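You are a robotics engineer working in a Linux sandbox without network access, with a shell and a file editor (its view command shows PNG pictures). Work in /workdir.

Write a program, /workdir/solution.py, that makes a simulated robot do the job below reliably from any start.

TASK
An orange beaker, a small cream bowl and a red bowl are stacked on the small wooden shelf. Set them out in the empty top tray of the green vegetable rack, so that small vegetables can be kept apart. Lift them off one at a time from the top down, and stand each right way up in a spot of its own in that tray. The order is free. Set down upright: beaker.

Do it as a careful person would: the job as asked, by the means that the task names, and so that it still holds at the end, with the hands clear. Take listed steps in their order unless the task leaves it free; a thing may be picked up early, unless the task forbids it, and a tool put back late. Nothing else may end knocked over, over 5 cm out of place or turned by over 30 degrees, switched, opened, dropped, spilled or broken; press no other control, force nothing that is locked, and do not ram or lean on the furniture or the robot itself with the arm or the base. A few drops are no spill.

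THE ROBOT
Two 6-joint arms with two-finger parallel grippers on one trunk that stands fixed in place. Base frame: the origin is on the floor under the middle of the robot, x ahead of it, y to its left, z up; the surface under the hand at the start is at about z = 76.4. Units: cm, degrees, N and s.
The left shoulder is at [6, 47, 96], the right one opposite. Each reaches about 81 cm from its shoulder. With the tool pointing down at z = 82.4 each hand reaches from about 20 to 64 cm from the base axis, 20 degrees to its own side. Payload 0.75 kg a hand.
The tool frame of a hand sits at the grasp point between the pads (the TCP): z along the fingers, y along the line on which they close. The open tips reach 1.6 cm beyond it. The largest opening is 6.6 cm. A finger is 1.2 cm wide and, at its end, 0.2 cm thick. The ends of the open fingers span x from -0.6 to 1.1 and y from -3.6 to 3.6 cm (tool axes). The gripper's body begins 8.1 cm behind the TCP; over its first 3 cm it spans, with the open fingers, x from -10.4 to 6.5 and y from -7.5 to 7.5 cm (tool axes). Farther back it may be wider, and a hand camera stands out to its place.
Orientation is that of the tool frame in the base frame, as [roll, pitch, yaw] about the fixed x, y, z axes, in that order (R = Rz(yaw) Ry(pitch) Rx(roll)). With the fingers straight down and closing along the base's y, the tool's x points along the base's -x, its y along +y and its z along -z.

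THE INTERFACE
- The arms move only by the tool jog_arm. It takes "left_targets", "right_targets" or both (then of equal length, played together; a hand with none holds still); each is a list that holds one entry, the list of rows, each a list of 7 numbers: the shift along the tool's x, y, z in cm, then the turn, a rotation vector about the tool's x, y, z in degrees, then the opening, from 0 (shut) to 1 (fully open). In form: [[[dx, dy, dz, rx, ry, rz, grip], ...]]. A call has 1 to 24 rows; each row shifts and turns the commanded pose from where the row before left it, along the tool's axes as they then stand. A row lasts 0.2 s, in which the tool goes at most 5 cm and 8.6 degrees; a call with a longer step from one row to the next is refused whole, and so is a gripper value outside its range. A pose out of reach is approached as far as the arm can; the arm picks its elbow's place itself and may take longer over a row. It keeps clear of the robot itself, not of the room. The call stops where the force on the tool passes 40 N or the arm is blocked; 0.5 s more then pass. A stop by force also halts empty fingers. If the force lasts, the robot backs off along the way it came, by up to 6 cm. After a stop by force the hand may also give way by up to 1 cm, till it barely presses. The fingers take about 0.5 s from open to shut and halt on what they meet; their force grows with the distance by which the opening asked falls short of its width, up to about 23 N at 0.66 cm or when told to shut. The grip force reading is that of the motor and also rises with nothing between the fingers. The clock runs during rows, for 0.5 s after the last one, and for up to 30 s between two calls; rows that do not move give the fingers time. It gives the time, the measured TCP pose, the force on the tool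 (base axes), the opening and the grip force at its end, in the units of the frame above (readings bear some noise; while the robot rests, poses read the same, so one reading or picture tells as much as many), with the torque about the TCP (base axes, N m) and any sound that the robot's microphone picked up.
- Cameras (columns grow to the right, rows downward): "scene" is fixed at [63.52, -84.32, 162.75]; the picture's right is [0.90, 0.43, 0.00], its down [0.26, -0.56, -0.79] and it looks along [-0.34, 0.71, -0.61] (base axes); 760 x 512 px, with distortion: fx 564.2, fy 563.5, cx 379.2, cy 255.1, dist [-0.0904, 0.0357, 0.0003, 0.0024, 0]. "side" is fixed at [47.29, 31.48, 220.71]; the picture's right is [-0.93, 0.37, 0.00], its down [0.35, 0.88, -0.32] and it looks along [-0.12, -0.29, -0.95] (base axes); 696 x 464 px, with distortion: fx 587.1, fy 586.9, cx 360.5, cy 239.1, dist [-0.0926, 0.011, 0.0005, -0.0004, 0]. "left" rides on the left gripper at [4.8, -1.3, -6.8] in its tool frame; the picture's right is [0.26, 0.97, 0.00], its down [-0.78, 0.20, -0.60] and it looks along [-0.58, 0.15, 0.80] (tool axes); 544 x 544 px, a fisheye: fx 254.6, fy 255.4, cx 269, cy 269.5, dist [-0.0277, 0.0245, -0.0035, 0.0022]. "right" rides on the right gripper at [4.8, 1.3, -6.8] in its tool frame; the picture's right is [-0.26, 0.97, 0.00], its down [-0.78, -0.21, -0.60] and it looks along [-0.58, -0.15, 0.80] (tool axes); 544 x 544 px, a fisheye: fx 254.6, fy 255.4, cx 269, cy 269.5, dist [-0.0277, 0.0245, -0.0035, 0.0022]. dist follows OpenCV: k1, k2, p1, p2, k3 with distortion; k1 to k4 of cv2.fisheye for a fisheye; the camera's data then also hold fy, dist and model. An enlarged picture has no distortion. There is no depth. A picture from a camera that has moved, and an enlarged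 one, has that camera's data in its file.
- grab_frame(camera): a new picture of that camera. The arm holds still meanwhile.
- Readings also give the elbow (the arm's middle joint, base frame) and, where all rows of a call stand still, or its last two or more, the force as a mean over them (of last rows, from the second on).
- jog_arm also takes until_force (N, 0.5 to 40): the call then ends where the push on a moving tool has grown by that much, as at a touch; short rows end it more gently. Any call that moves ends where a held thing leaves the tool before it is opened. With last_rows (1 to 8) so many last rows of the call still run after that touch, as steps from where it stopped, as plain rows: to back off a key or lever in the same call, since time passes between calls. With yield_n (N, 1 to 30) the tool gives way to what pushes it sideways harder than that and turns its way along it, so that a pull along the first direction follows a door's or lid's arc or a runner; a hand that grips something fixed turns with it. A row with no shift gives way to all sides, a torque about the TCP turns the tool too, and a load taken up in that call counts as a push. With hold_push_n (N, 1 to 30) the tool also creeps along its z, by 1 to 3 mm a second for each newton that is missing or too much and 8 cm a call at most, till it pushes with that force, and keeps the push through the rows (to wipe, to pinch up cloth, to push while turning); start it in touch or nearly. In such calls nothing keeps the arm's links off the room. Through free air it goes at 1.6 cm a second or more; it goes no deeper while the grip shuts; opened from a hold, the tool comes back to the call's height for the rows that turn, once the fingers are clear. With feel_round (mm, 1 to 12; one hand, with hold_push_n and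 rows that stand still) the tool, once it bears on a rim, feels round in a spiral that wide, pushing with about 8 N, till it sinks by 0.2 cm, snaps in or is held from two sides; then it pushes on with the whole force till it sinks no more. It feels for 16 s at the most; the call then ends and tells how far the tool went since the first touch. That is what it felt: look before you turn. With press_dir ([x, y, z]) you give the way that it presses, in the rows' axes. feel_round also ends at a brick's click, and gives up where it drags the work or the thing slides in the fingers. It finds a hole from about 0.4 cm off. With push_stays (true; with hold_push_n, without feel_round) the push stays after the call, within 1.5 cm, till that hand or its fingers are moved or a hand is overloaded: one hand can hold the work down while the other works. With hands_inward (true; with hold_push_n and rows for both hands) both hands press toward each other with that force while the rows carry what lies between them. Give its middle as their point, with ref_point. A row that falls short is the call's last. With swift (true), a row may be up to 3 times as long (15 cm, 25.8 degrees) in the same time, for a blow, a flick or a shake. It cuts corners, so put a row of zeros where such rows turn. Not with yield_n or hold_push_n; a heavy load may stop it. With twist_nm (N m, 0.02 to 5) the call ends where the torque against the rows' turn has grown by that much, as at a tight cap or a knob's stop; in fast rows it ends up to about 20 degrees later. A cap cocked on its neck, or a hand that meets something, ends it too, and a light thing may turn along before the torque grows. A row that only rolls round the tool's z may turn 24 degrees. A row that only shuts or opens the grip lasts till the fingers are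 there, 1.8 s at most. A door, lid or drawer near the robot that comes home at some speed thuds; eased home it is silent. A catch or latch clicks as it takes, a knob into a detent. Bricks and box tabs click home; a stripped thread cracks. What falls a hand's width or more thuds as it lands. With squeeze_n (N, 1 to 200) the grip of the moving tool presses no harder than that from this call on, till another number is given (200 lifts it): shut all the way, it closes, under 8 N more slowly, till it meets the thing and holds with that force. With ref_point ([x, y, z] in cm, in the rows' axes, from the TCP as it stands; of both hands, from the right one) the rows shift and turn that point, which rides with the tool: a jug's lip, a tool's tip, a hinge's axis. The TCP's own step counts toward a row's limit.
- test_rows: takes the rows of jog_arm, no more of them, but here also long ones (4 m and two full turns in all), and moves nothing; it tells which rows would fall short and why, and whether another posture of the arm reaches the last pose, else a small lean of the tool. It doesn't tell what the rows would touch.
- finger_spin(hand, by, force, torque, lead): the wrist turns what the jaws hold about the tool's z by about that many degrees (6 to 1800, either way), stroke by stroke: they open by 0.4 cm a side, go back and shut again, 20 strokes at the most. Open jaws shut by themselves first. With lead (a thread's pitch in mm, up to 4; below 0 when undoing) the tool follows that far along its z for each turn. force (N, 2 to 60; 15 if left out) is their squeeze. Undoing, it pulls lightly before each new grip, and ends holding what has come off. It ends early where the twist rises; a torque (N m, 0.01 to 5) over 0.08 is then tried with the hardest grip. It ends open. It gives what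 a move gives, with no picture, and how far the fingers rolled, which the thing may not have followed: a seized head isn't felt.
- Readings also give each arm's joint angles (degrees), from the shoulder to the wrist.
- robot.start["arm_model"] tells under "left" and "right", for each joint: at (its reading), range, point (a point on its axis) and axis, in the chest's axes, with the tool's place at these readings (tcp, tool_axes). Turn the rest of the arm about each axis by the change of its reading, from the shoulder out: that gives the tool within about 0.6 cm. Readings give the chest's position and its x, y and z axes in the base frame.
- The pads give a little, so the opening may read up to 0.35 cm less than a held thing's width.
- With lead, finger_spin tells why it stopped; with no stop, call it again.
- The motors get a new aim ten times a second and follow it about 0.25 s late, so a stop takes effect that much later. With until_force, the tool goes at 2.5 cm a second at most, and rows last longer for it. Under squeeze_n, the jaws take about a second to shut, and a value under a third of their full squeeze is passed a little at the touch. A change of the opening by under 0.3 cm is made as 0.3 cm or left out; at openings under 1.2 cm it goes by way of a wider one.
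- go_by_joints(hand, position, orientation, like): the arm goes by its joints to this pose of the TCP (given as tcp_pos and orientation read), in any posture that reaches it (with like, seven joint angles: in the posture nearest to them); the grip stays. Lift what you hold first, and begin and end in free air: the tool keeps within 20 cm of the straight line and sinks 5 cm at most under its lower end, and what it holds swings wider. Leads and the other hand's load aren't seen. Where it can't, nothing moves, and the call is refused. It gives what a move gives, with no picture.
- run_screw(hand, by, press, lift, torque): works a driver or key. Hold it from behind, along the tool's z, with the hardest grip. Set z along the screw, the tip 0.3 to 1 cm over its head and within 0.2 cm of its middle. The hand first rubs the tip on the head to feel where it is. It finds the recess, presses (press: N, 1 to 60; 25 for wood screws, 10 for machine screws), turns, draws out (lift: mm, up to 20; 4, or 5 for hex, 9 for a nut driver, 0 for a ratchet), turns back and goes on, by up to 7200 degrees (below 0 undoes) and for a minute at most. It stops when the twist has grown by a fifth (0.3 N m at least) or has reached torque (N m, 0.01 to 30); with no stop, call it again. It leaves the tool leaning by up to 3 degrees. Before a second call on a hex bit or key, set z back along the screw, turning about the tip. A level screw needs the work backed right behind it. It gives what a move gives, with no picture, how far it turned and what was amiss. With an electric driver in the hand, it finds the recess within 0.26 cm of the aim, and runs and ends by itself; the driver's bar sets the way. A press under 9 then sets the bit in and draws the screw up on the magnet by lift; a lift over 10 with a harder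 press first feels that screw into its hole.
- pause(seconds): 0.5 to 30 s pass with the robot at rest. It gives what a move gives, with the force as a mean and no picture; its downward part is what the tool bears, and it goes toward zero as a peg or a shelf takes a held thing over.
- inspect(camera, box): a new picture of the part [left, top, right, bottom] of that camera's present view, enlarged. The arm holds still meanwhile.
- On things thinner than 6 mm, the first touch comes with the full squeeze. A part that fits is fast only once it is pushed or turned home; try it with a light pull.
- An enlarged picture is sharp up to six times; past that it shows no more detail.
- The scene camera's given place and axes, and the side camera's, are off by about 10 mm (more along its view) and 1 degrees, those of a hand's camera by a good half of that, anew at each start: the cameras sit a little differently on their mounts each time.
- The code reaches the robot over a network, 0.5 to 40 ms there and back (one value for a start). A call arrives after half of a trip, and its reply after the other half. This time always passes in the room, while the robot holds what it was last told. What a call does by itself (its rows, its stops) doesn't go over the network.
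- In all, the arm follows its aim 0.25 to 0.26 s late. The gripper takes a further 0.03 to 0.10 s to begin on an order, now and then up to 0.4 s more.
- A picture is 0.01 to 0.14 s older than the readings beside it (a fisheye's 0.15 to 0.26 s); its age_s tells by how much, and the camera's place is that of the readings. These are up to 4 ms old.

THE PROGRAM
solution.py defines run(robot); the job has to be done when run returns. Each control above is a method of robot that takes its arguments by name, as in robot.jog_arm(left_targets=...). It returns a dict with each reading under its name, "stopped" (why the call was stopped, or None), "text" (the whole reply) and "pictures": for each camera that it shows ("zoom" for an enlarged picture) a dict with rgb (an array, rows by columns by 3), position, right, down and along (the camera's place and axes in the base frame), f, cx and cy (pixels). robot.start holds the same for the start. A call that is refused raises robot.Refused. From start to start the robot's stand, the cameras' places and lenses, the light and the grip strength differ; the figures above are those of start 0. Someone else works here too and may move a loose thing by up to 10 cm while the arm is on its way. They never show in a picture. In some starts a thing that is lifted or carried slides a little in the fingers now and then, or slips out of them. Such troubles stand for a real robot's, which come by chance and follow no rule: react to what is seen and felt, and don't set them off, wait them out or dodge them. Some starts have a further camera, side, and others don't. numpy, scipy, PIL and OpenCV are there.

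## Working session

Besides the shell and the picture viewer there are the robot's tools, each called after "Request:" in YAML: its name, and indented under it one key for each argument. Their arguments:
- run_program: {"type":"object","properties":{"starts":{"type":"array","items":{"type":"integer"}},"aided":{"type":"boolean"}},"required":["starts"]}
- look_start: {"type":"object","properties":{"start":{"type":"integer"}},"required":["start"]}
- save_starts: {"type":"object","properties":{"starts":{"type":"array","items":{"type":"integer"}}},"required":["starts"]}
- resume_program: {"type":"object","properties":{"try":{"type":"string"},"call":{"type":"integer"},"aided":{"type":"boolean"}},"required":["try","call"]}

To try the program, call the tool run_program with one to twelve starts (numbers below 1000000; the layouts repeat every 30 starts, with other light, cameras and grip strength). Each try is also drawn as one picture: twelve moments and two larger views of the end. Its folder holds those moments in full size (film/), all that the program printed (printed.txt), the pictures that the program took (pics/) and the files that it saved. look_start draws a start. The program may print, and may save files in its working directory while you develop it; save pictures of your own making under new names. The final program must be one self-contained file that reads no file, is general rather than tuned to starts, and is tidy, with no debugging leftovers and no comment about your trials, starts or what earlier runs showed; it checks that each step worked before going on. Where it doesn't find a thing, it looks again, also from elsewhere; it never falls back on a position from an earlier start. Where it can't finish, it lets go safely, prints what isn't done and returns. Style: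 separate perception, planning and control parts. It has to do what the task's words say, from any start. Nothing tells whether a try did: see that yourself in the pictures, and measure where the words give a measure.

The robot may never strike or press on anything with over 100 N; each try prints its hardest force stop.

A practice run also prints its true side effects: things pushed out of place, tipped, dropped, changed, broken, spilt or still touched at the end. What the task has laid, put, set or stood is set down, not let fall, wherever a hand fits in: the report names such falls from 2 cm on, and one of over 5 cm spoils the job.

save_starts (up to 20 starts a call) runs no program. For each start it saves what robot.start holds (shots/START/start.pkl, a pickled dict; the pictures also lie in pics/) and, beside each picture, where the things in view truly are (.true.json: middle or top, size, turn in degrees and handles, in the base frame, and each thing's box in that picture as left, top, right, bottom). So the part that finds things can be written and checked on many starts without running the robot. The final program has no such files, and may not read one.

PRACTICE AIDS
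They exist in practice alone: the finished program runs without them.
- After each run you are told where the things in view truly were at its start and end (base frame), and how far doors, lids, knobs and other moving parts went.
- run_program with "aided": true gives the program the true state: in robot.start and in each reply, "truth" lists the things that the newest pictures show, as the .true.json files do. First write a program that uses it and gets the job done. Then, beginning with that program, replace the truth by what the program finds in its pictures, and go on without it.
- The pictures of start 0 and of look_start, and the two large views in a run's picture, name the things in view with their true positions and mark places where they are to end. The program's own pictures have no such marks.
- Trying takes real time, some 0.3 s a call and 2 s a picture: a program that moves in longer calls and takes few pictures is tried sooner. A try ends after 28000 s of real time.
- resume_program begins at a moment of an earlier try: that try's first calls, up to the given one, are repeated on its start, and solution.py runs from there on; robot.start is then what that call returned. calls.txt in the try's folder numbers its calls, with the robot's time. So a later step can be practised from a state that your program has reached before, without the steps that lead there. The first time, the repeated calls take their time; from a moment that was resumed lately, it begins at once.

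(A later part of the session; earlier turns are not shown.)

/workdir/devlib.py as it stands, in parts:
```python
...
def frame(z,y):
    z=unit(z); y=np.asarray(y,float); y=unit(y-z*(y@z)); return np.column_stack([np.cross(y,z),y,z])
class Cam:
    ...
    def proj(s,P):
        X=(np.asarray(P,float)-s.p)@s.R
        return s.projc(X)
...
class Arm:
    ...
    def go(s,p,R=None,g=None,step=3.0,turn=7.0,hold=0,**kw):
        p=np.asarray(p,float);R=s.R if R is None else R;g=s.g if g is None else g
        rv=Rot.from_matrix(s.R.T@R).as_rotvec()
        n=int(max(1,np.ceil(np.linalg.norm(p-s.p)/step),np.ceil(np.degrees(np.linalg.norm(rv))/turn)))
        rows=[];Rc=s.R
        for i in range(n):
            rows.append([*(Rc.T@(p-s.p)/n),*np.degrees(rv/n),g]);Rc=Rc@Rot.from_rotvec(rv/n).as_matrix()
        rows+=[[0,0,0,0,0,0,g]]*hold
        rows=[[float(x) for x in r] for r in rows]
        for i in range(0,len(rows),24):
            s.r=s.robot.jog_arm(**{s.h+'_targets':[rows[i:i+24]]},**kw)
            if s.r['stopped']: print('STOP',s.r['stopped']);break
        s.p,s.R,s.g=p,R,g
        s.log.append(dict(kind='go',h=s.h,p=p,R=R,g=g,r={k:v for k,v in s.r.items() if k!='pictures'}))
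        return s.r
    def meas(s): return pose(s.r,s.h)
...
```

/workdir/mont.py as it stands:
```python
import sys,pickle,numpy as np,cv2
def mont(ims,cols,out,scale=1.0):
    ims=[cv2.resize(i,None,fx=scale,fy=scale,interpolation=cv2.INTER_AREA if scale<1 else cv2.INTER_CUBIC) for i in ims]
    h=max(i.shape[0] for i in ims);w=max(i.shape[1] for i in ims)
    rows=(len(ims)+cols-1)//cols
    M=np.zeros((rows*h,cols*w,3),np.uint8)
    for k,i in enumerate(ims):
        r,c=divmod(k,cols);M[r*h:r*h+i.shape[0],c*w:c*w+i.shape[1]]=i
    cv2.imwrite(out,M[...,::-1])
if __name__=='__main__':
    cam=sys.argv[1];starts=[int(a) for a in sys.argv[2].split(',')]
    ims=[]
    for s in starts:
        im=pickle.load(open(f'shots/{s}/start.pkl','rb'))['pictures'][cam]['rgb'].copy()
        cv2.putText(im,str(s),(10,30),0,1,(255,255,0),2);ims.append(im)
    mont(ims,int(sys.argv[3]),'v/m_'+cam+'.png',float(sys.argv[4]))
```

View /workdir/v/a.png

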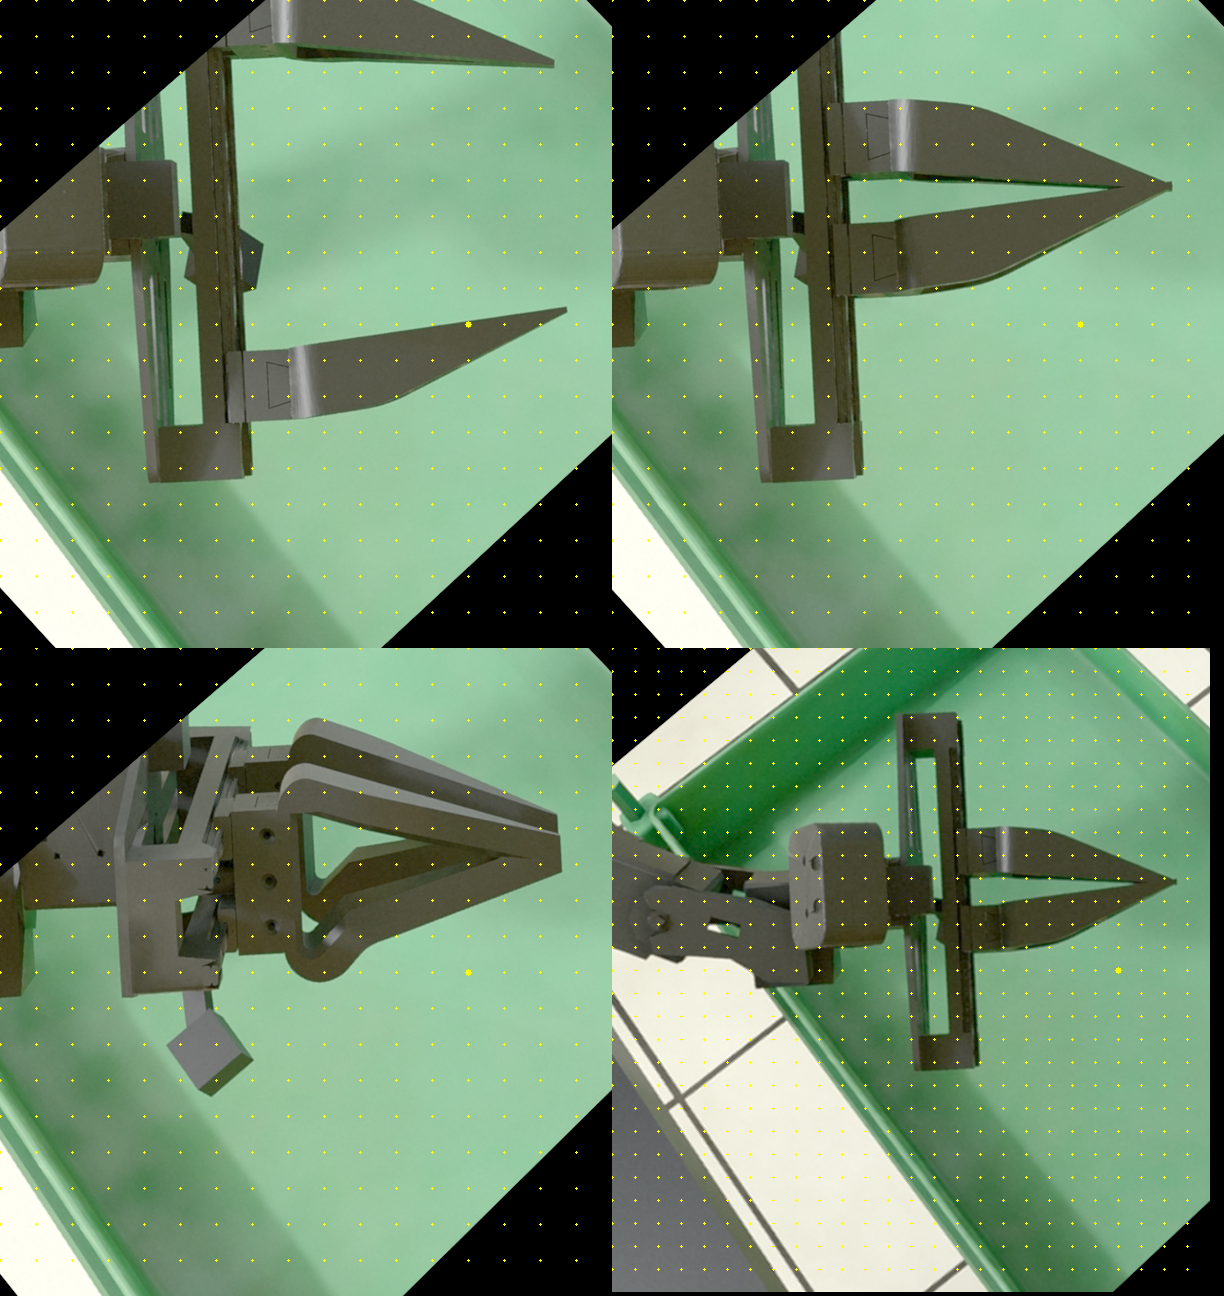

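```bash
cd /workdir; cat > t2.py <<'E'
from devlib import *
from mont import mont
import json
def ortho(c,z,y0,s=9,xr=(15,65),yr=(-75,30)):
    yy,xx=np.meshgrid(np.arange(yr[0],yr[1],1/s),np.arange(xr[0],xr[1],1/s))
    uv=c.proj(np.stack([xx,yy+y0,np.full_like(xx,z)],-1)).astype(np.float32)
    im=cv2.remap(c.rgb,uv[...,0],uv[...,1],cv2.INTER_LINEAR)
    im=(255*(im/255.)**0.7).astype(np.uint8)
    for a in range(xr[0],xr[1],5):
        cv2.putText(im,str(a),(0,(a-xr[0])*s+5),0,.4,(255,255,0))
        for b in range(yr[0],yr[1],5):
            cv2.circle(im,((b-yr[0])*s,(a-xr[0])*s),1,(255,255,0),-1)
            if a==xr[0]: cv2.putText(im,str(b),((b-yr[0])*s-8,12),0,.4,(255,255,0))
    return im
if __name__=='__main__':
    ims=[]
    for s,cam,z in [(2,'scene',86.5),(2,'side',86.5),(5,'scene',82.4),(5,'side',82.4),(2,'left',86.5),(2,'right',82.4)]:
        st=pickle.load(open(f'shots/{s}/start.pkl','rb'));y0=18
        ims.append(ortho(Cam(st['pictures'][cam]),z,y0))
    mont(ims,2,'v/a.png')
E
python3 t2.py
```

```text
(no output)
```

View /workdir/v/a.png

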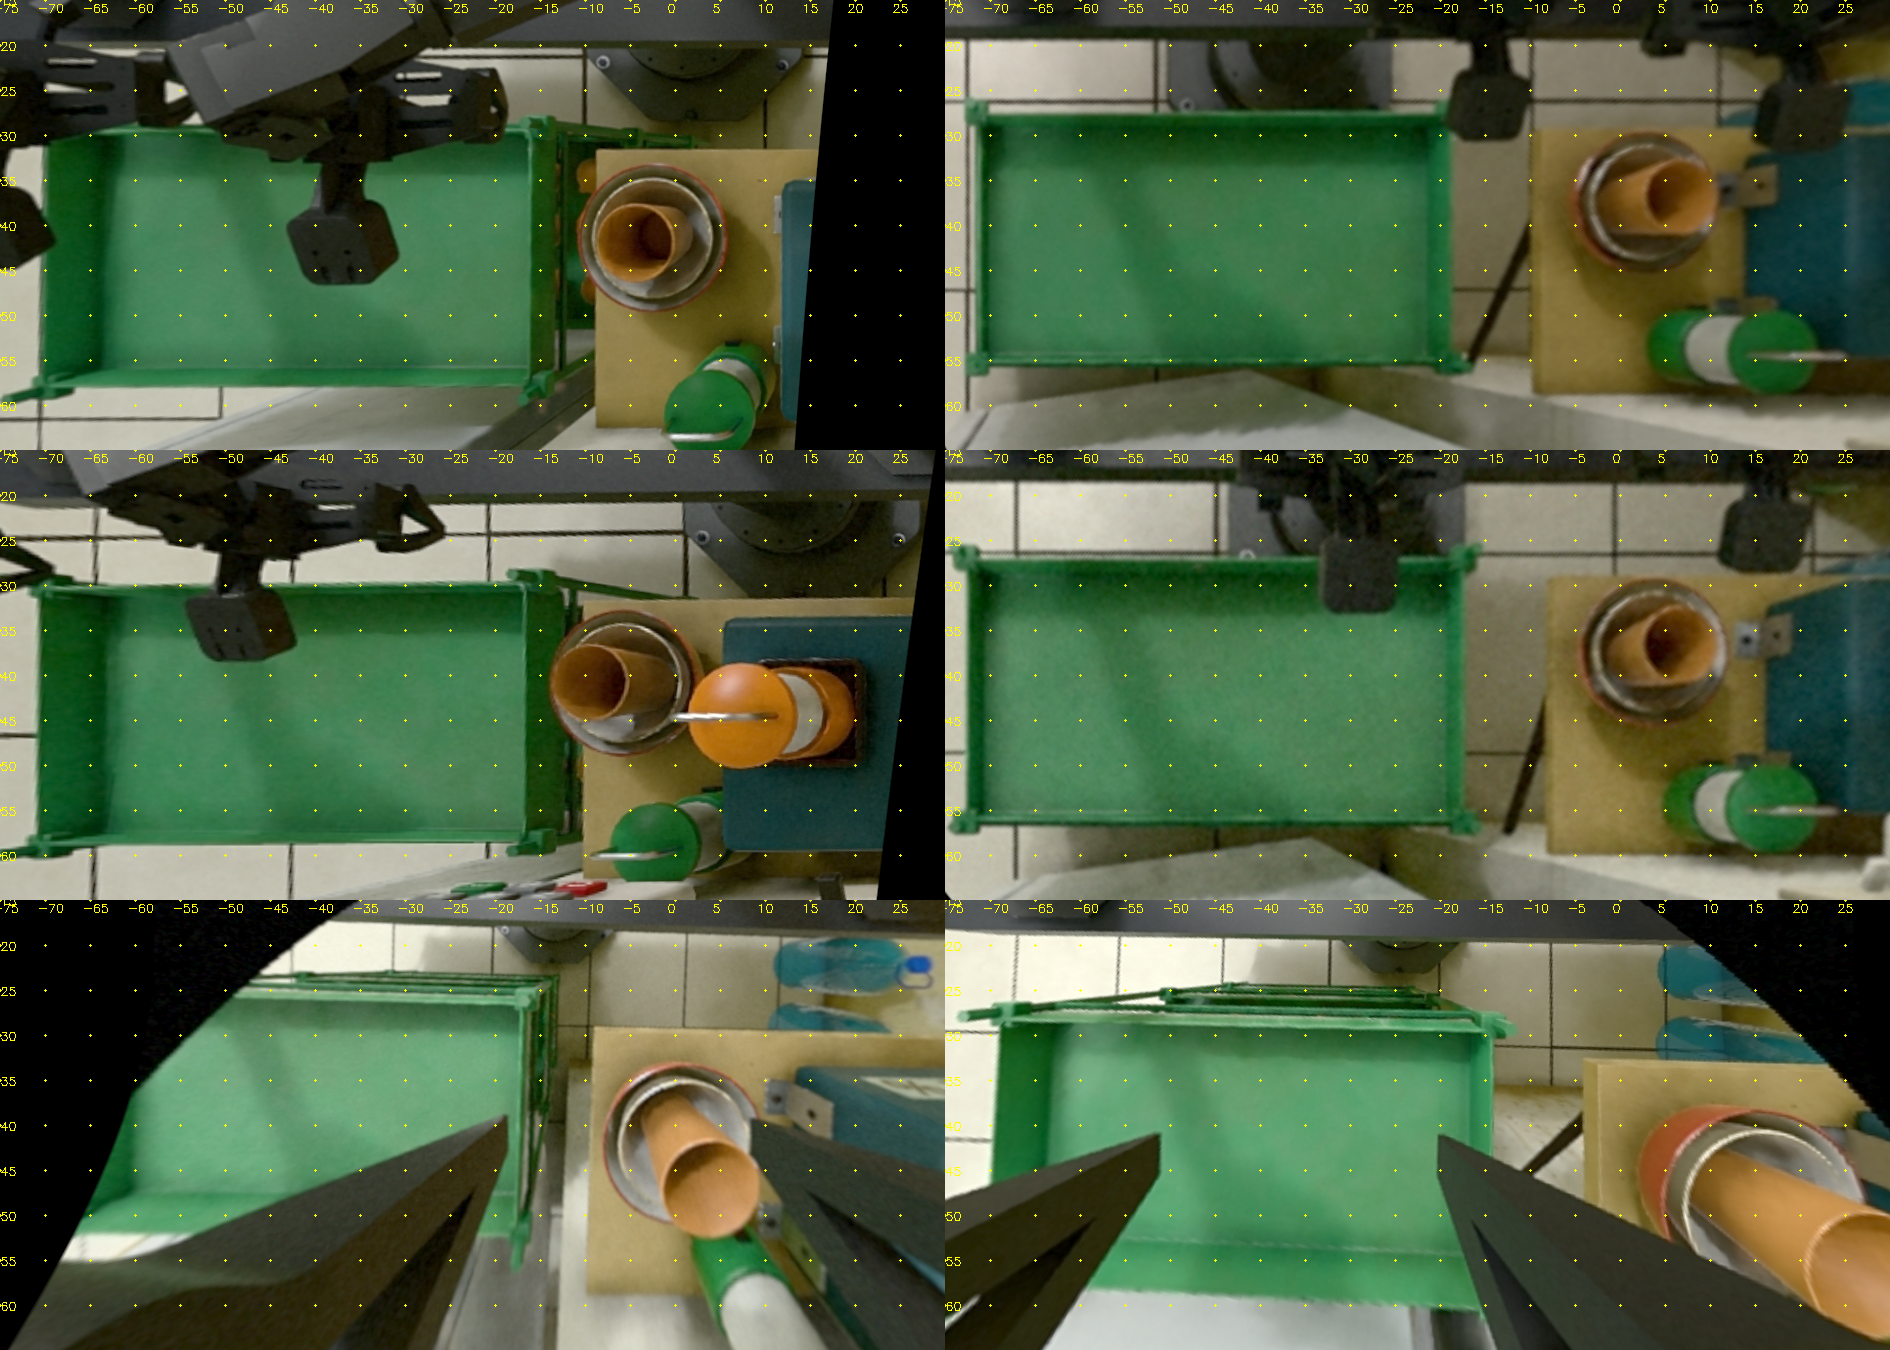

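```bash
cd /workdir; cat >> devlib.py <<'E'
SH={'left':np.array([6,47,96.]),'right':np.array([6,-47,96.])}
def ik(h,p,R):
    w=p-R[:,2]*19.98-SH[h];a1=np.arctan2(w[1],w[0]);r=np.hypot(w[0],w[1]);d=np.hypot(r,w[2])
    l1=np.hypot(5.95,30);l2=30.;off=np.arctan2(5.95,30)
    if d>l1+l2: return None
    th=np.arctan2(r,w[2]);A=np.arccos((l1*l1+d*d-l2*l2)/(2*l1*d));B=np.arccos((l2*l2+d*d-l1*l1)/(2*l2*d))
    a2=th-A-off;fo=th+B;a4=fo-a2
    F=Rot.from_euler('ZY',[a1,fo]).as_matrix()
    M=F.T@R
    a5,a6,a7=Rot.from_matrix(M).as_euler('ZYZ')
    s=-1 if h=='left' else 1
    return np.degrees([s*a1,a2,0,a4,s*a5,a6,s*a7])
def grasp(c,r,beta,phi,alpha,s,depth):
    b,f,a=np.radians([beta,phi,alpha]);Z=np.array([0,0,1.])
    er=np.array([np.cos(f),np.sin(f),0]);et=np.cross(Z,er)
    d=-(np.sin(b)*er+np.cos(b)*Z);n=np.cos(b)*er-np.sin(b)*Z
    R=frame(np.cos(a)*d-np.sin(a)*et,-s*n)
    return np.array(c)+r*er+depth*d-R[:,2]*1.6,R
E
cat > solution.py <<'E'
import sys; sys.path.insert(0,'/workdir')
from devlib import *
def run(robot):
    log=[];L=Arm(robot,'left',log);Rr=Arm(robot,'right',log)
    th=robot.start['truth'];th=th['things'] if isinstance(th,dict) else th
    b=[t for t in th if t['name']=='beaker'][0]['centre'];y0=b[1]
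    out=[]
    def snap(A,tag):
        r=robot.grab_frame(camera=A.h);p,R=A.meas()
        out.append(dict(tag=tag,h=A.h,pic=r['pictures'][A.h],p=p,R=R,gap=A.r[A.h+'_finger_gap'],q=A.r[A.h+'_joint angles'],y0=y0))
        print(tag,p-A.p,np.degrees(Rot.from_matrix(R@A.R.T).as_rotvec()),ik(A.h,A.p,A.R)-A.r[A.h+'_joint angles'])
    Rr.go([36,y0-44,108],frame([0,0,-1],[0,1,0]),hold=2);snap(Rr,'tray')
    Rr.go(Rr.p,g=0.4,hold=4);snap(Rr,'tray')
    Rr.go([40,y0-44,100],frame([0,0,-1],[1,0,0]),g=1,hold=3);snap(Rr,'tray')
    Rr.go([33,-47,108],frame([0,0,-1],[0,1,0]))
    L.go([24,L.p[1],115]);L.go([24,y0,115])
    p,R=grasp([39,y0,97.9],3.6,3,180,-20,1,2)
    L.go(p+[0,0,14],R,hold=2);snap(L,'b14')
    L.go(p+[0,0,8],R,g=0.4,hold=3);snap(L,'b8')
    L.go(p+[0,0,4.5],R,hold=2);snap(L,'b4')
    L.go(p+[0,0,12],R)
    p,R=grasp([39,y0,92.8],5.9,15,180,0,1,1.5)
    L.go(p+[0,0,16],R,g=1,hold=3);snap(L,'c16')
    L.go(p+[-1,0,9],R,g=0.3,hold=3);snap(L,'c9')
    L.go(p+[-1,0,16],R,g=1)
    p,R=grasp([39,y0-27,90],7.3,20,120,0,1,1.5)
    L.go([28,y0-10,106],R)
    L.go(p+[0,0,6],R,hold=2);snap(L,'t6')
    L.go(p+[0,0,-2],R,g=0.3,hold=3);snap(L,'t0')
    pickle.dump((out,log),open('out.pkl','wb'))
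E
```

```text
(no output)
```

Request:
run_program:
  starts: [0,1,3]
  aided: true

```text
start 0: the program ran to its end; ended at 31 s after 26 calls; force stops 0; side effects: none; picture: runs/005_start0/film.png
truly, at the start (base frame, cm): beaker middle [39.0, 13.0, 92.9], turned -90.0 degrees; top vegetable tray top [42.0, -31.0, 76.4], turned -90.0 degrees; enamel bowl middle [39.0, 13.0, 90.0], turned -90.0 degrees; enamel bowl middle [39.0, 13.0, 89.5], turned -90.0 degrees; orange lantern button middle [37.6, 36.0, 104.9], slid to -0.0 (shut 0.0, open 0.3); meter key enter middle [53.6, 22.5, 125.4], slid to -0.0 (shut 0.0, open 0.3); rechargeable lantern middle [42.0, 36.0, 111.8], turned -90.0 degrees; meter key nine middle [53.6, 22.5, 129.1], slid to -0.0 (shut 0.0, open 0.3); meter key zero middle [53.6, 26.0, 125.4], slid to -0.0 (shut 0.0, open 0.3); kitchen light switch middle [57.8, 10.0, 130.0], turned to 50.0 degrees (shut 0.0, open 50.0); green lantern button middle [50.1, 20.5, 89.5], slid to -0.0 (shut 0.0, open 0.3); rechargeable lantern middle [54.5, 20.5, 96.4], turned -90.0 degrees; meter key eight middle [53.6, 26.0, 129.1], slid to -0.0 (shut 0.0, open 0.3); meter key six middle [53.6, 22.5, 132.8], slid to -0.0 (shut 0.0, open 0.3); meter key clear middle [53.6, 29.5, 125.4], slid to -0.0 (shut 0.0, open 0.3); meter key five middle [53.6, 26.0, 132.8], slid to -0.0 (shut 0.0, open 0.3)
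truly, at the end (base frame, cm): beaker middle [39.0, 13.0, 92.9], turned -90.0 degrees; top vegetable tray top [42.0, -31.0, 76.4], turned -90.0 degrees; enamel bowl middle [39.0, 13.0, 90.0], turned -90.0 degrees; enamel bowl middle [39.0, 13.0, 89.5], turned -90.0 degrees; green lantern button middle [50.1, 20.5, 89.5], slid to -0.0 (shut 0.0, open 0.3); rechargeable lantern middle [54.5, 20.5, 96.4], turned -90.0 degrees; onion middle [33.7, -9.9, 47.0], turned -42.0 degrees; onion middle [41.0, -8.9, 47.4], turned 160.0 degrees; onion middle [50.9, -8.5, 47.1], turned 49.0 degrees
truly, parts that move: orange lantern button slides from 0 (shut) to 3 (open) mm: -0 at the start, -0 to -0 on the way, -0 at the end; meter key enter slides from 0 (shut) to 3 (open) mm: -0 at the start, -0 to -0 on the way, -0 at the end; meter key nine slides from 0 (shut) to 3 (open) mm: -0 at the start, -0 to -0 on the way, -0 at the end; meter key zero slides from 0 (shut) to 3 (open) mm: -0 at the start, -0 to -0 on the way, -0 at the end; kitchen light switch turns from 0 (shut) to 50 (open) degrees: 50 at the start, 50 to 50 on the way, 50 at the end; green lantern button slides from 0 (shut) to 3 (open) mm: -0 at the start, -0 to -0 on the way, -0 at the end; meter key eight slides from 0 (shut) to 3 (open) mm: -0 at the start, -0 to -0 on the way, -0 at the end; meter key six slides from 0 (shut) to 3 (open) mm: -0 at the start, -0 to -0 on the way, -0 at the end
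tray [-0.05  0.07  0.02] [ 0.   0.2 -0.1] [-0.03 -0.12  0.    0.14 -0.1  -0.22 -0.13]
tray [-0.01 -0.01 -0.03] [ 0.2  0.4 -0.2] [ 0.27 -0.12  0.    0.04 -0.4  -0.22  0.07]
tray [-0.07  0.2   0.36] [ 0.6 -0.3  0.5] [-0.1   0.42  0.    0.18 -0.4  -0.09  0.6 ]
b14 [-0.21  0.23  0.56] [-0.54 -0.37 -0.07] [ 0.1   0.85  0.   -0.23 -0.14 -0.1   0.26]
b8 [-0.04  0.12  0.1 ] [-0.02  0.28 -0.11] [ 0.2   0.05  0.    0.12 -0.19 -0.46  0.3 ]
b4 [-0.02  0.1   0.74] [-0.54 -0.37 -0.07] [ 0.2   0.67  0.    0.33 -0.12 -0.51  0.18]
c16 [-0.11  0.23  0.38] [-0.8 -0.1 -0.1] [ 0.21  0.96  0.   -0.62 -0.37  0.43  0.23]
c9 [0.11 0.05 0.  ] [ 0.   0.1 -0.1] [ 0.12 -0.06  0.    0.07 -0.07 -0.02  0.3 ]
t6 [-0.26 -0.02  0.38] [-0.12 -0.19 -0.3 ] [-0.21  0.48  0.   -0.22  0.09 -0.05  0.08]
t0 [-0.1  -0.16  0.81] [-0.38 -0.33 -0.5 ] [-0.21  0.57  0.    0.31  0.01 -0.36  0.38]

start 1: the program ran to its end; ended at 33 s after 26 calls; force stops 0; side effects: none; picture: runs/005_start1/film.png
truly, at the start (base frame, cm): beaker middle [39.0, 23.0, 92.9], turned -90.0 degrees; top vegetable tray top [42.0, -21.0, 76.4], turned -90.0 degrees; enamel bowl middle [39.0, 23.0, 90.0], turned -90.0 degrees; enamel bowl middle [39.0, 23.0, 89.5], turned -90.0 degrees; meter key enter middle [53.6, 32.5, 125.4], slid to -0.0 (shut 0.0, open 0.3); kitchen light switch middle [57.8, 20.0, 130.0], turned to 50.0 degrees (shut 0.0, open 50.0); orange lantern button middle [37.6, 46.0, 104.9], slid to -0.0 (shut 0.0, open 0.3); meter key nine middle [53.6, 32.5, 129.1], slid to -0.0 (shut 0.0, open 0.3); rechargeable lantern middle [42.0, 46.0, 111.8], turned -90.0 degrees; green lantern button middle [50.1, 30.5, 89.5], slid to -0.0 (shut 0.0, open 0.3); rechargeable lantern middle [54.5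, 30.5, 96.4], turned -90.0 degrees; meter key six middle [53.6, 32.5, 132.8], slid to -0.0 (shut 0.0, open 0.3); meter key three middle [53.6, 32.5, 136.5], slid to -0.0 (shut 0.0, open 0.3); galley light switch middle [57.8, 20.0, 142.0], turned to 50.0 degrees (shut 0.0, open 50.0)
truly, at the end (base frame, cm): beaker middle [39.0, 23.0, 92.9], turned -90.0 degrees; top vegetable tray top [42.0, -21.0, 76.4], turned -90.0 degrees; enamel bowl middle [39.0, 23.0, 90.0], turned -90.0 degrees; enamel bowl middle [39.0, 23.0, 89.5], turned -90.0 degrees; green lantern button middle [50.1, 30.5, 89.5], slid to -0.0 (shut 0.0, open 0.3); rechargeable lantern middle [54.5, 30.5, 96.4], turned -90.0 degrees; onion middle [41.0, 1.1, 47.4], turned 160.0 degrees; onion middle [50.9, 1.4, 47.1], turned 49.0 degrees
truly, parts that move: meter key enter slides from 0 (shut) to 3 (open) mm: -0 at the start, -0 to -0 on the way, -0 at the end; kitchen light switch turns from 0 (shut) to 50 (open) degrees: 50 at the start, 50 to 50 on the way, 50 at the end; orange lantern button slides from 0 (shut) to 3 (open) mm: -0 at the start, -0 to -0 on the way, -0 at the end; meter key nine slides from 0 (shut) to 3 (open) mm: -0 at the start, -0 to -0 on the way, -0 at the end; green lantern button slides from 0 (shut) to 3 (open) mm: -0 at the start, -0 to -0 on the way, -0 at the end; meter key six slides from 0 (shut) to 3 (open) mm: -0 at the start, -0 to -0 on the way, -0 at the end; meter key three slides from 0 (shut) to 3 (open) mm: -0 at the start, -0 to -0 on the way, -0 at the end; galley light switch turns from 0 (shut) to 50 (open) degrees: 50 at the start, 50 to 50 on the way, 50 at the end
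tray [ 0.11  0.18 -0.82] [-0.7   1.1  -0.19] [ 0.01 -1.23  0.    0.04 -0.3  -0.11 -0.09]
tray [ 0.11  0.16 -0.86] [-0.5  1.  -0.2] [ 0.11 -1.03  0.   -0.36 -0.3   0.29 -0.09]
tray [-0.02  0.07  0.55] [ 1.  -0.3  0.2] [ 0.21  0.6   0.    0.07 -0.6   0.03  0.51]
b14 [-0.2   0.29  0.11] [-0.73  0.01 -0.01] [ 0.6   0.74  0.   -0.79 -0.73  0.16  0.59]
b8 [0.02 0.23 0.37] [-0.23 -0.19  0.26] [ 0.4   0.47  0.    0.09 -0.1  -0.3   0.15]
b4 [0.01 0.14 0.57] [-0.44 -0.56  0.1 ] [ 0.3   0.74  0.    0.17 -0.11 -0.27  0.21]
c16 [ 0.3  -0.15 -0.49] [-0.3  0.4  0.1] [ 0.52 -0.55  0.   -0.23 -0.5   0.67  0.26]
c9 [ 0.15  0.01 -0.28] [0.2 0.4 0.1] [ 0.25 -0.51  0.    0.09 -0.17 -0.06  0.26]
t6 [-0.11  0.37  0.23] [ 0.04  0.14 -0.  ] [ 0.11  0.69  0.   -0.75 -0.07 -0.1   0.12]
t0 [ 0.17 -0.09  0.79] [-0.64 -0.49  0.2 ] [ 0.11  0.65  0.    0.28  0.13 -0.18 -0.16]

start 3: the program ran to its end; ended at 33 s after 26 calls; force stops 0; side effects: none; picture: runs/005_start3/film.png
truly, at the start (base frame, cm): beaker middle [39.0, 13.0, 92.9], turned -90.0 degrees; top vegetable tray top [42.0, -31.0, 76.4], turned -90.0 degrees; enamel bowl middle [39.0, 13.0, 90.0], turned -90.0 degrees; enamel bowl middle [39.0, 13.0, 89.5], turned -90.0 degrees; orange lantern button middle [37.6, 36.0, 104.9], slid to -0.0 (shut 0.0, open 0.3); rechargeable lantern middle [42.0, 36.0, 111.8], turned -90.0 degrees; battery charge switch middle [31.8, 51.0, 93.0], turned to -0.0 degrees (shut 0.0, open 50.0); backup power switch middle [31.8, 57.0, 93.0], turned to -0.0 degrees (shut 0.0, open 50.0); meter key clear middle [53.6, 29.5, 125.4], slid to -0.0 (shut 0.0, open 0.3); meter key seven middle [53.6, 29.5, 129.1], slid to -0.0 (shut 0.0, open 0.3); meter key zero middle [53.6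, 26.0, 125.4], slid to -0.0 (shut 0.0, open 0.3); geyser thermostat middle [53.9, 70.0, 108.5], turned to 70.0 degrees (shut 0.0, open 140.0); meter key four middle [53.6, 29.5, 132.8], slid to -0.0 (shut 0.0, open 0.3); meter key eight middle [53.6, 26.0, 129.1], slid to -0.0 (shut 0.0, open 0.3); meter key enter middle [53.6, 22.5, 125.4], slid to -0.0 (shut 0.0, open 0.3); meter key five middle [53.6, 26.0, 132.8], slid to -0.0 (shut 0.0, open 0.3)
truly, at the end (base frame, cm): beaker middle [39.0, 13.0, 92.9], turned -90.0 degrees; top vegetable tray top [42.0, -31.0, 76.4], turned -90.0 degrees; enamel bowl middle [39.0, 13.0, 90.0], turned -90.0 degrees; enamel bowl middle [39.0, 13.0, 89.5], turned -90.0 degrees; green lantern button middle [50.1, 20.5, 89.5], slid to -0.0 (shut 0.0, open 0.3); rechargeable lantern middle [54.5, 20.5, 96.4], turned -90.0 degrees; onion middle [33.7, -9.9, 47.0], turned -42.0 degrees; onion middle [41.0, -8.9, 47.4], turned 160.0 degrees; onion middle [50.9, -8.6, 47.1], turned 49.0 degrees
truly, parts that move: orange lantern button slides from 0 (shut) to 3 (open) mm: -0 at the start, -0 to -0 on the way, -0 at the end; battery charge switch turns from 0 (shut) to 50 (open) degrees: -0 at the start, -0 to -0 on the way, -0 at the end; backup power switch turns from 0 (shut) to 50 (open) degrees: -0 at the start, -0 to -0 on the way, -0 at the end; meter key clear slides from 0 (shut) to 3 (open) mm: -0 at the start, -0 to -0 on the way, -0 at the end; meter key seven slides from 0 (shut) to 3 (open) mm: -0 at the start, -0 to -0 on the way, -0 at the end; meter key zero slides from 0 (shut) to 3 (open) mm: -0 at the start, -0 to -0 on the way, -0 at the end; geyser thermostat turns from 0 (shut) to 140 (open) degrees: 70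 at the start, 70 to 70 on the way, 70 at the end; meter key four slides from 0 (shut) to 3 (open) mm: -0 at the start, -0 to -0 on the way, -0 at the end
tray [0.05 0.21 0.55] [ 0.5 -0.3  0. ] [-0.13 -0.02  0.    1.04 -0.3  -0.52 -0.13]
tray [0.07 0.22 0.51] [ 0.5 -0.3 -0.1] [-0.13 -0.02  0.    0.94 -0.3  -0.42 -0.13]
tray [-0.1   0.15  0.48] [ 0.5 -0.6  0.4] [-0.1   0.72  0.   -0.02 -0.3   0.11  0.4 ]
b14 [-0.17  0.16 -0.07] [ 1.17  0.16 -0.07] [-0.4  -0.15  0.    0.27  0.86 -1.   -0.44]
b8 [ 0.34  0.01 -0.46] [ 1.07 -0.03 -0.11] [ 0.   -0.95  0.    0.62  0.81 -0.46  0.1 ]
b4 [0.3  0.02 0.2 ] [ 0.56 -0.49 -0.04] [ 0.   -0.33  0.    0.93  0.88 -0.61 -0.32]
c16 [ 0.08  0.21 -0.2 ] [ 0.5 -0.3  0.2] [ 0.01  0.16  0.   -0.62  0.63  0.13 -0.07]
c9 [ 0.18 -0.01 -0.41] [1.  0.2 0.3] [ 0.02 -0.96  0.    0.47  0.33 -0.62 -0.1 ]
t6 [-0.19  0.21 -0.72] [ 0.91 -0.17  0.1 ] [-0.31  0.28  0.   -1.72  0.79  0.65 -0.32]
t0 [-0.07  0.07 -0.12] [ 0.6  -0.23 -0.2 ] [-0.21 -0.13  0.    0.11  0.61 -0.26 -0.02]
```

```bash
cd /workdir; cat > t3.py <<'E'
from devlib import *
from mont import mont
def ring(c,r,n=40):
    a=np.linspace(0,2*np.pi,n,endpoint=False);return np.array(c)+r*np.stack([np.cos(a),np.sin(a),0*a],-1)
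ims=[]
for s,ks in ((0,(0,3,5,6,7,9)),(3,(2,4,7))):
    out,log=pickle.load(open(f'runs/005_start{s}/out.pkl','rb'))
    for k in ks:
        o=out[k];c=Cam(o['pic']);im=c.rgb.copy();y0=o['y0']
        for z,r in ((97.9,3.65),(92.8,5.9),(92.6,7.4)):
            for u,v in c.proj(ring([39,y0,z],r)): cv2.circle(im,(int(round(u)),int(round(v))),1,(0,255,255),-1)
        for sy in (-1,1):
            for x in (-0.4,0.8):
                u,v=c.proj(o['p']+o['R']@[x,sy*o['gap']/2,1.6]);cv2.circle(im,(int(round(u)),int(round(v))),2,(255,0,255),-1)
        cv2.putText(im,f"{s} {o['tag']}",(5,20),0,.7,(255,255,0),2)
        ims.append(im)
mont(ims,3,'v/a.png')
E
python3 t3.py
```

```text
(no output)
```

View /workdir/v/a.png

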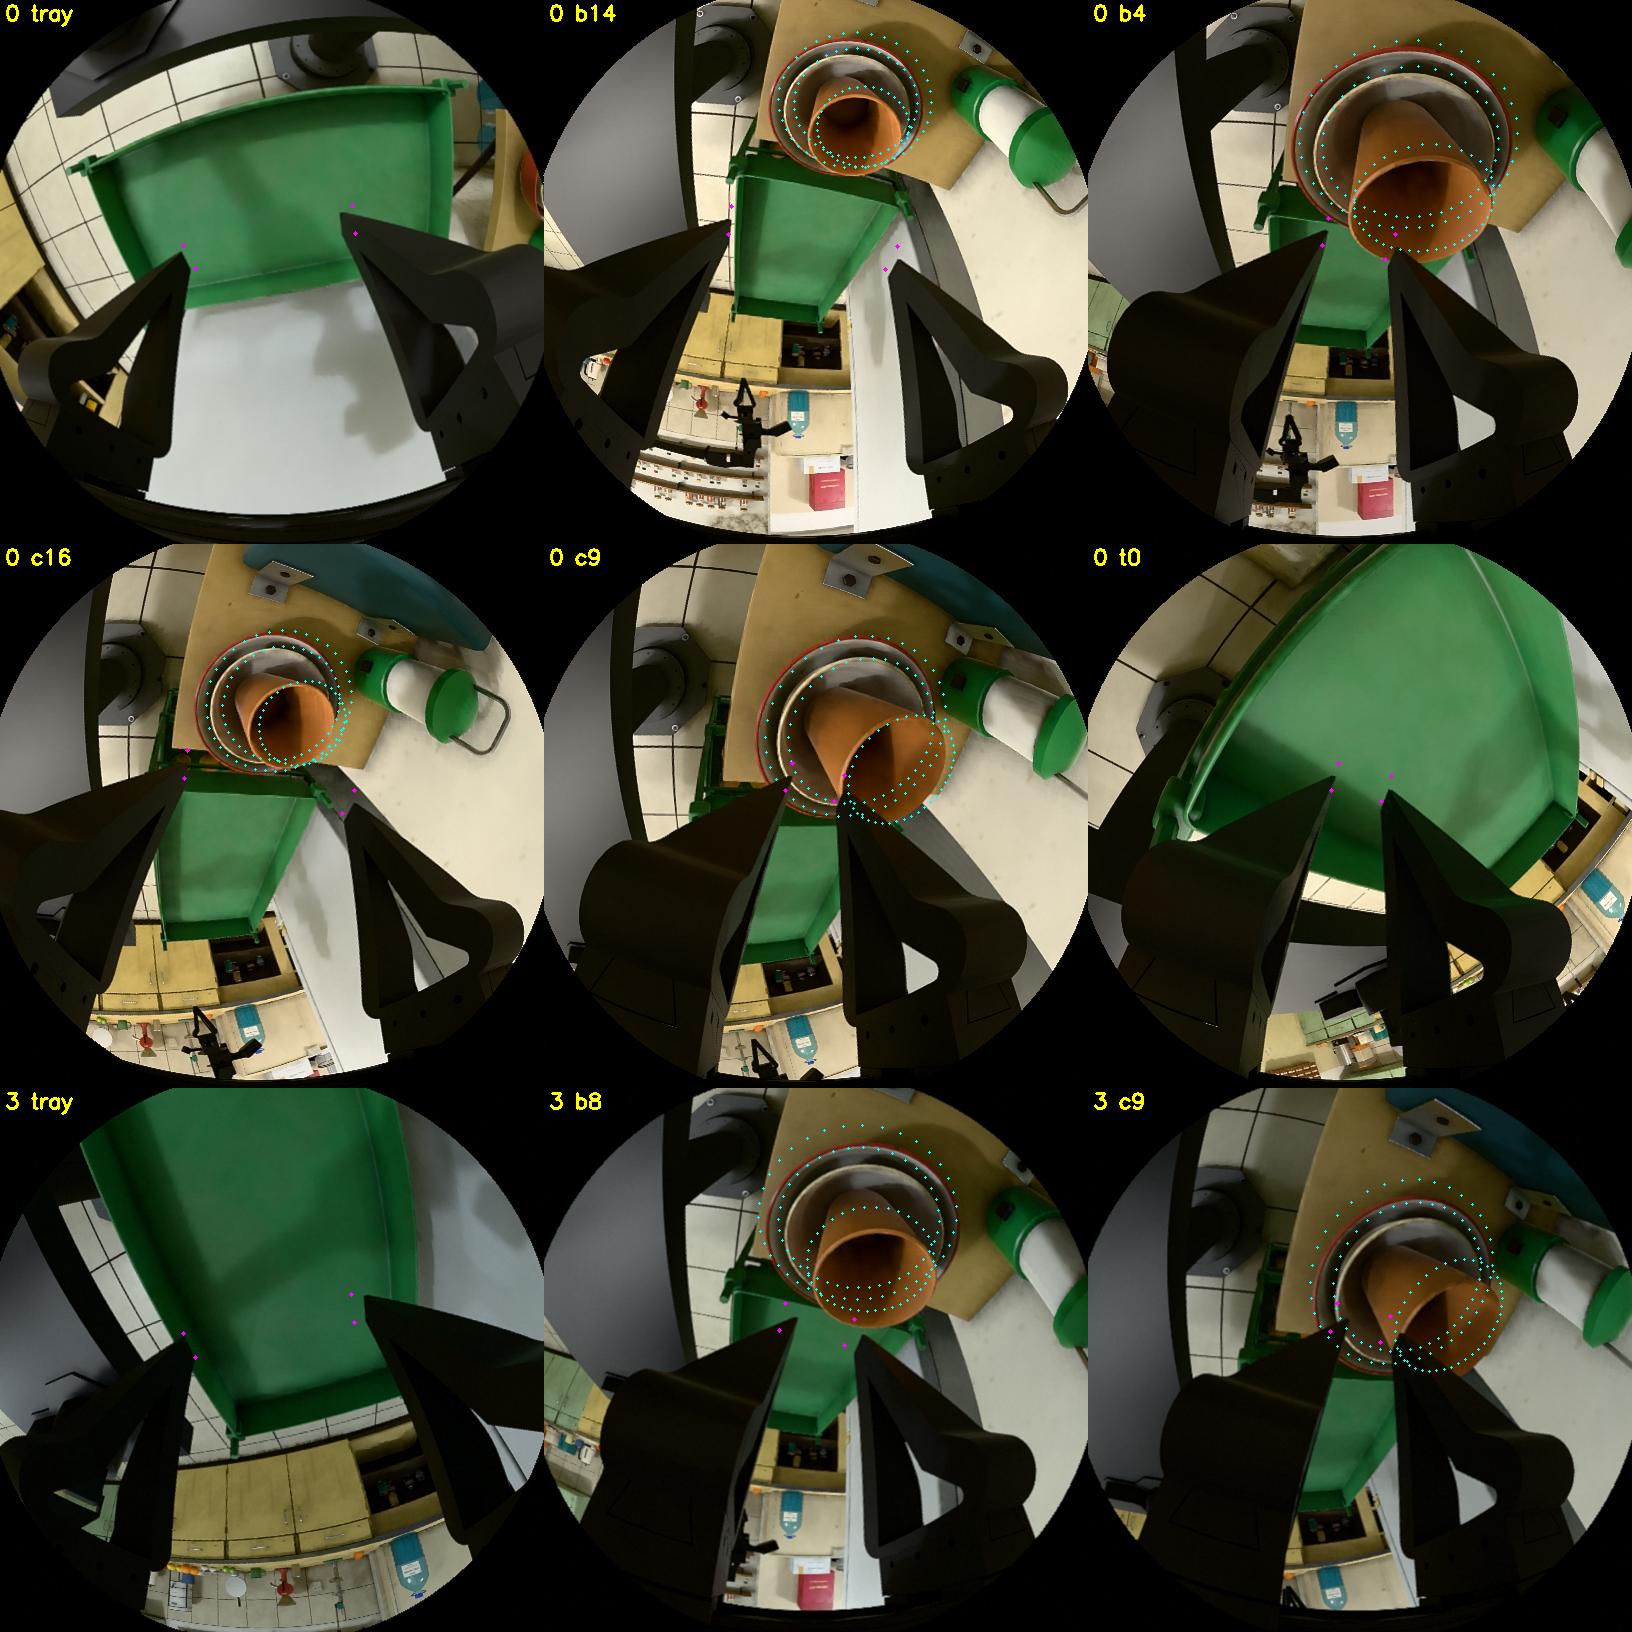

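```bash
cd /workdir; cat > t4.py <<'E'
from devlib import *
from mont import mont
out,log=pickle.load(open(f'runs/005_start0/out.pkl','rb'))
ims=[]
for k in (0,1,9):
    im=out[k]['pic']['rgb'][190:400,100:440]
    ims.append((255*(im/255.)**0.5).astype(np.uint8))
out,log=pickle.load(open(f'runs/005_start1/out.pkl','rb'))
im=out[2]['pic']['rgb'][190:400,100:440]
ims.append((255*(im/255.)**0.5).astype(np.uint8))
mont(ims,2,'v/a.png',2.2)
E
python3 t4.py
```

```text
(no output)
```

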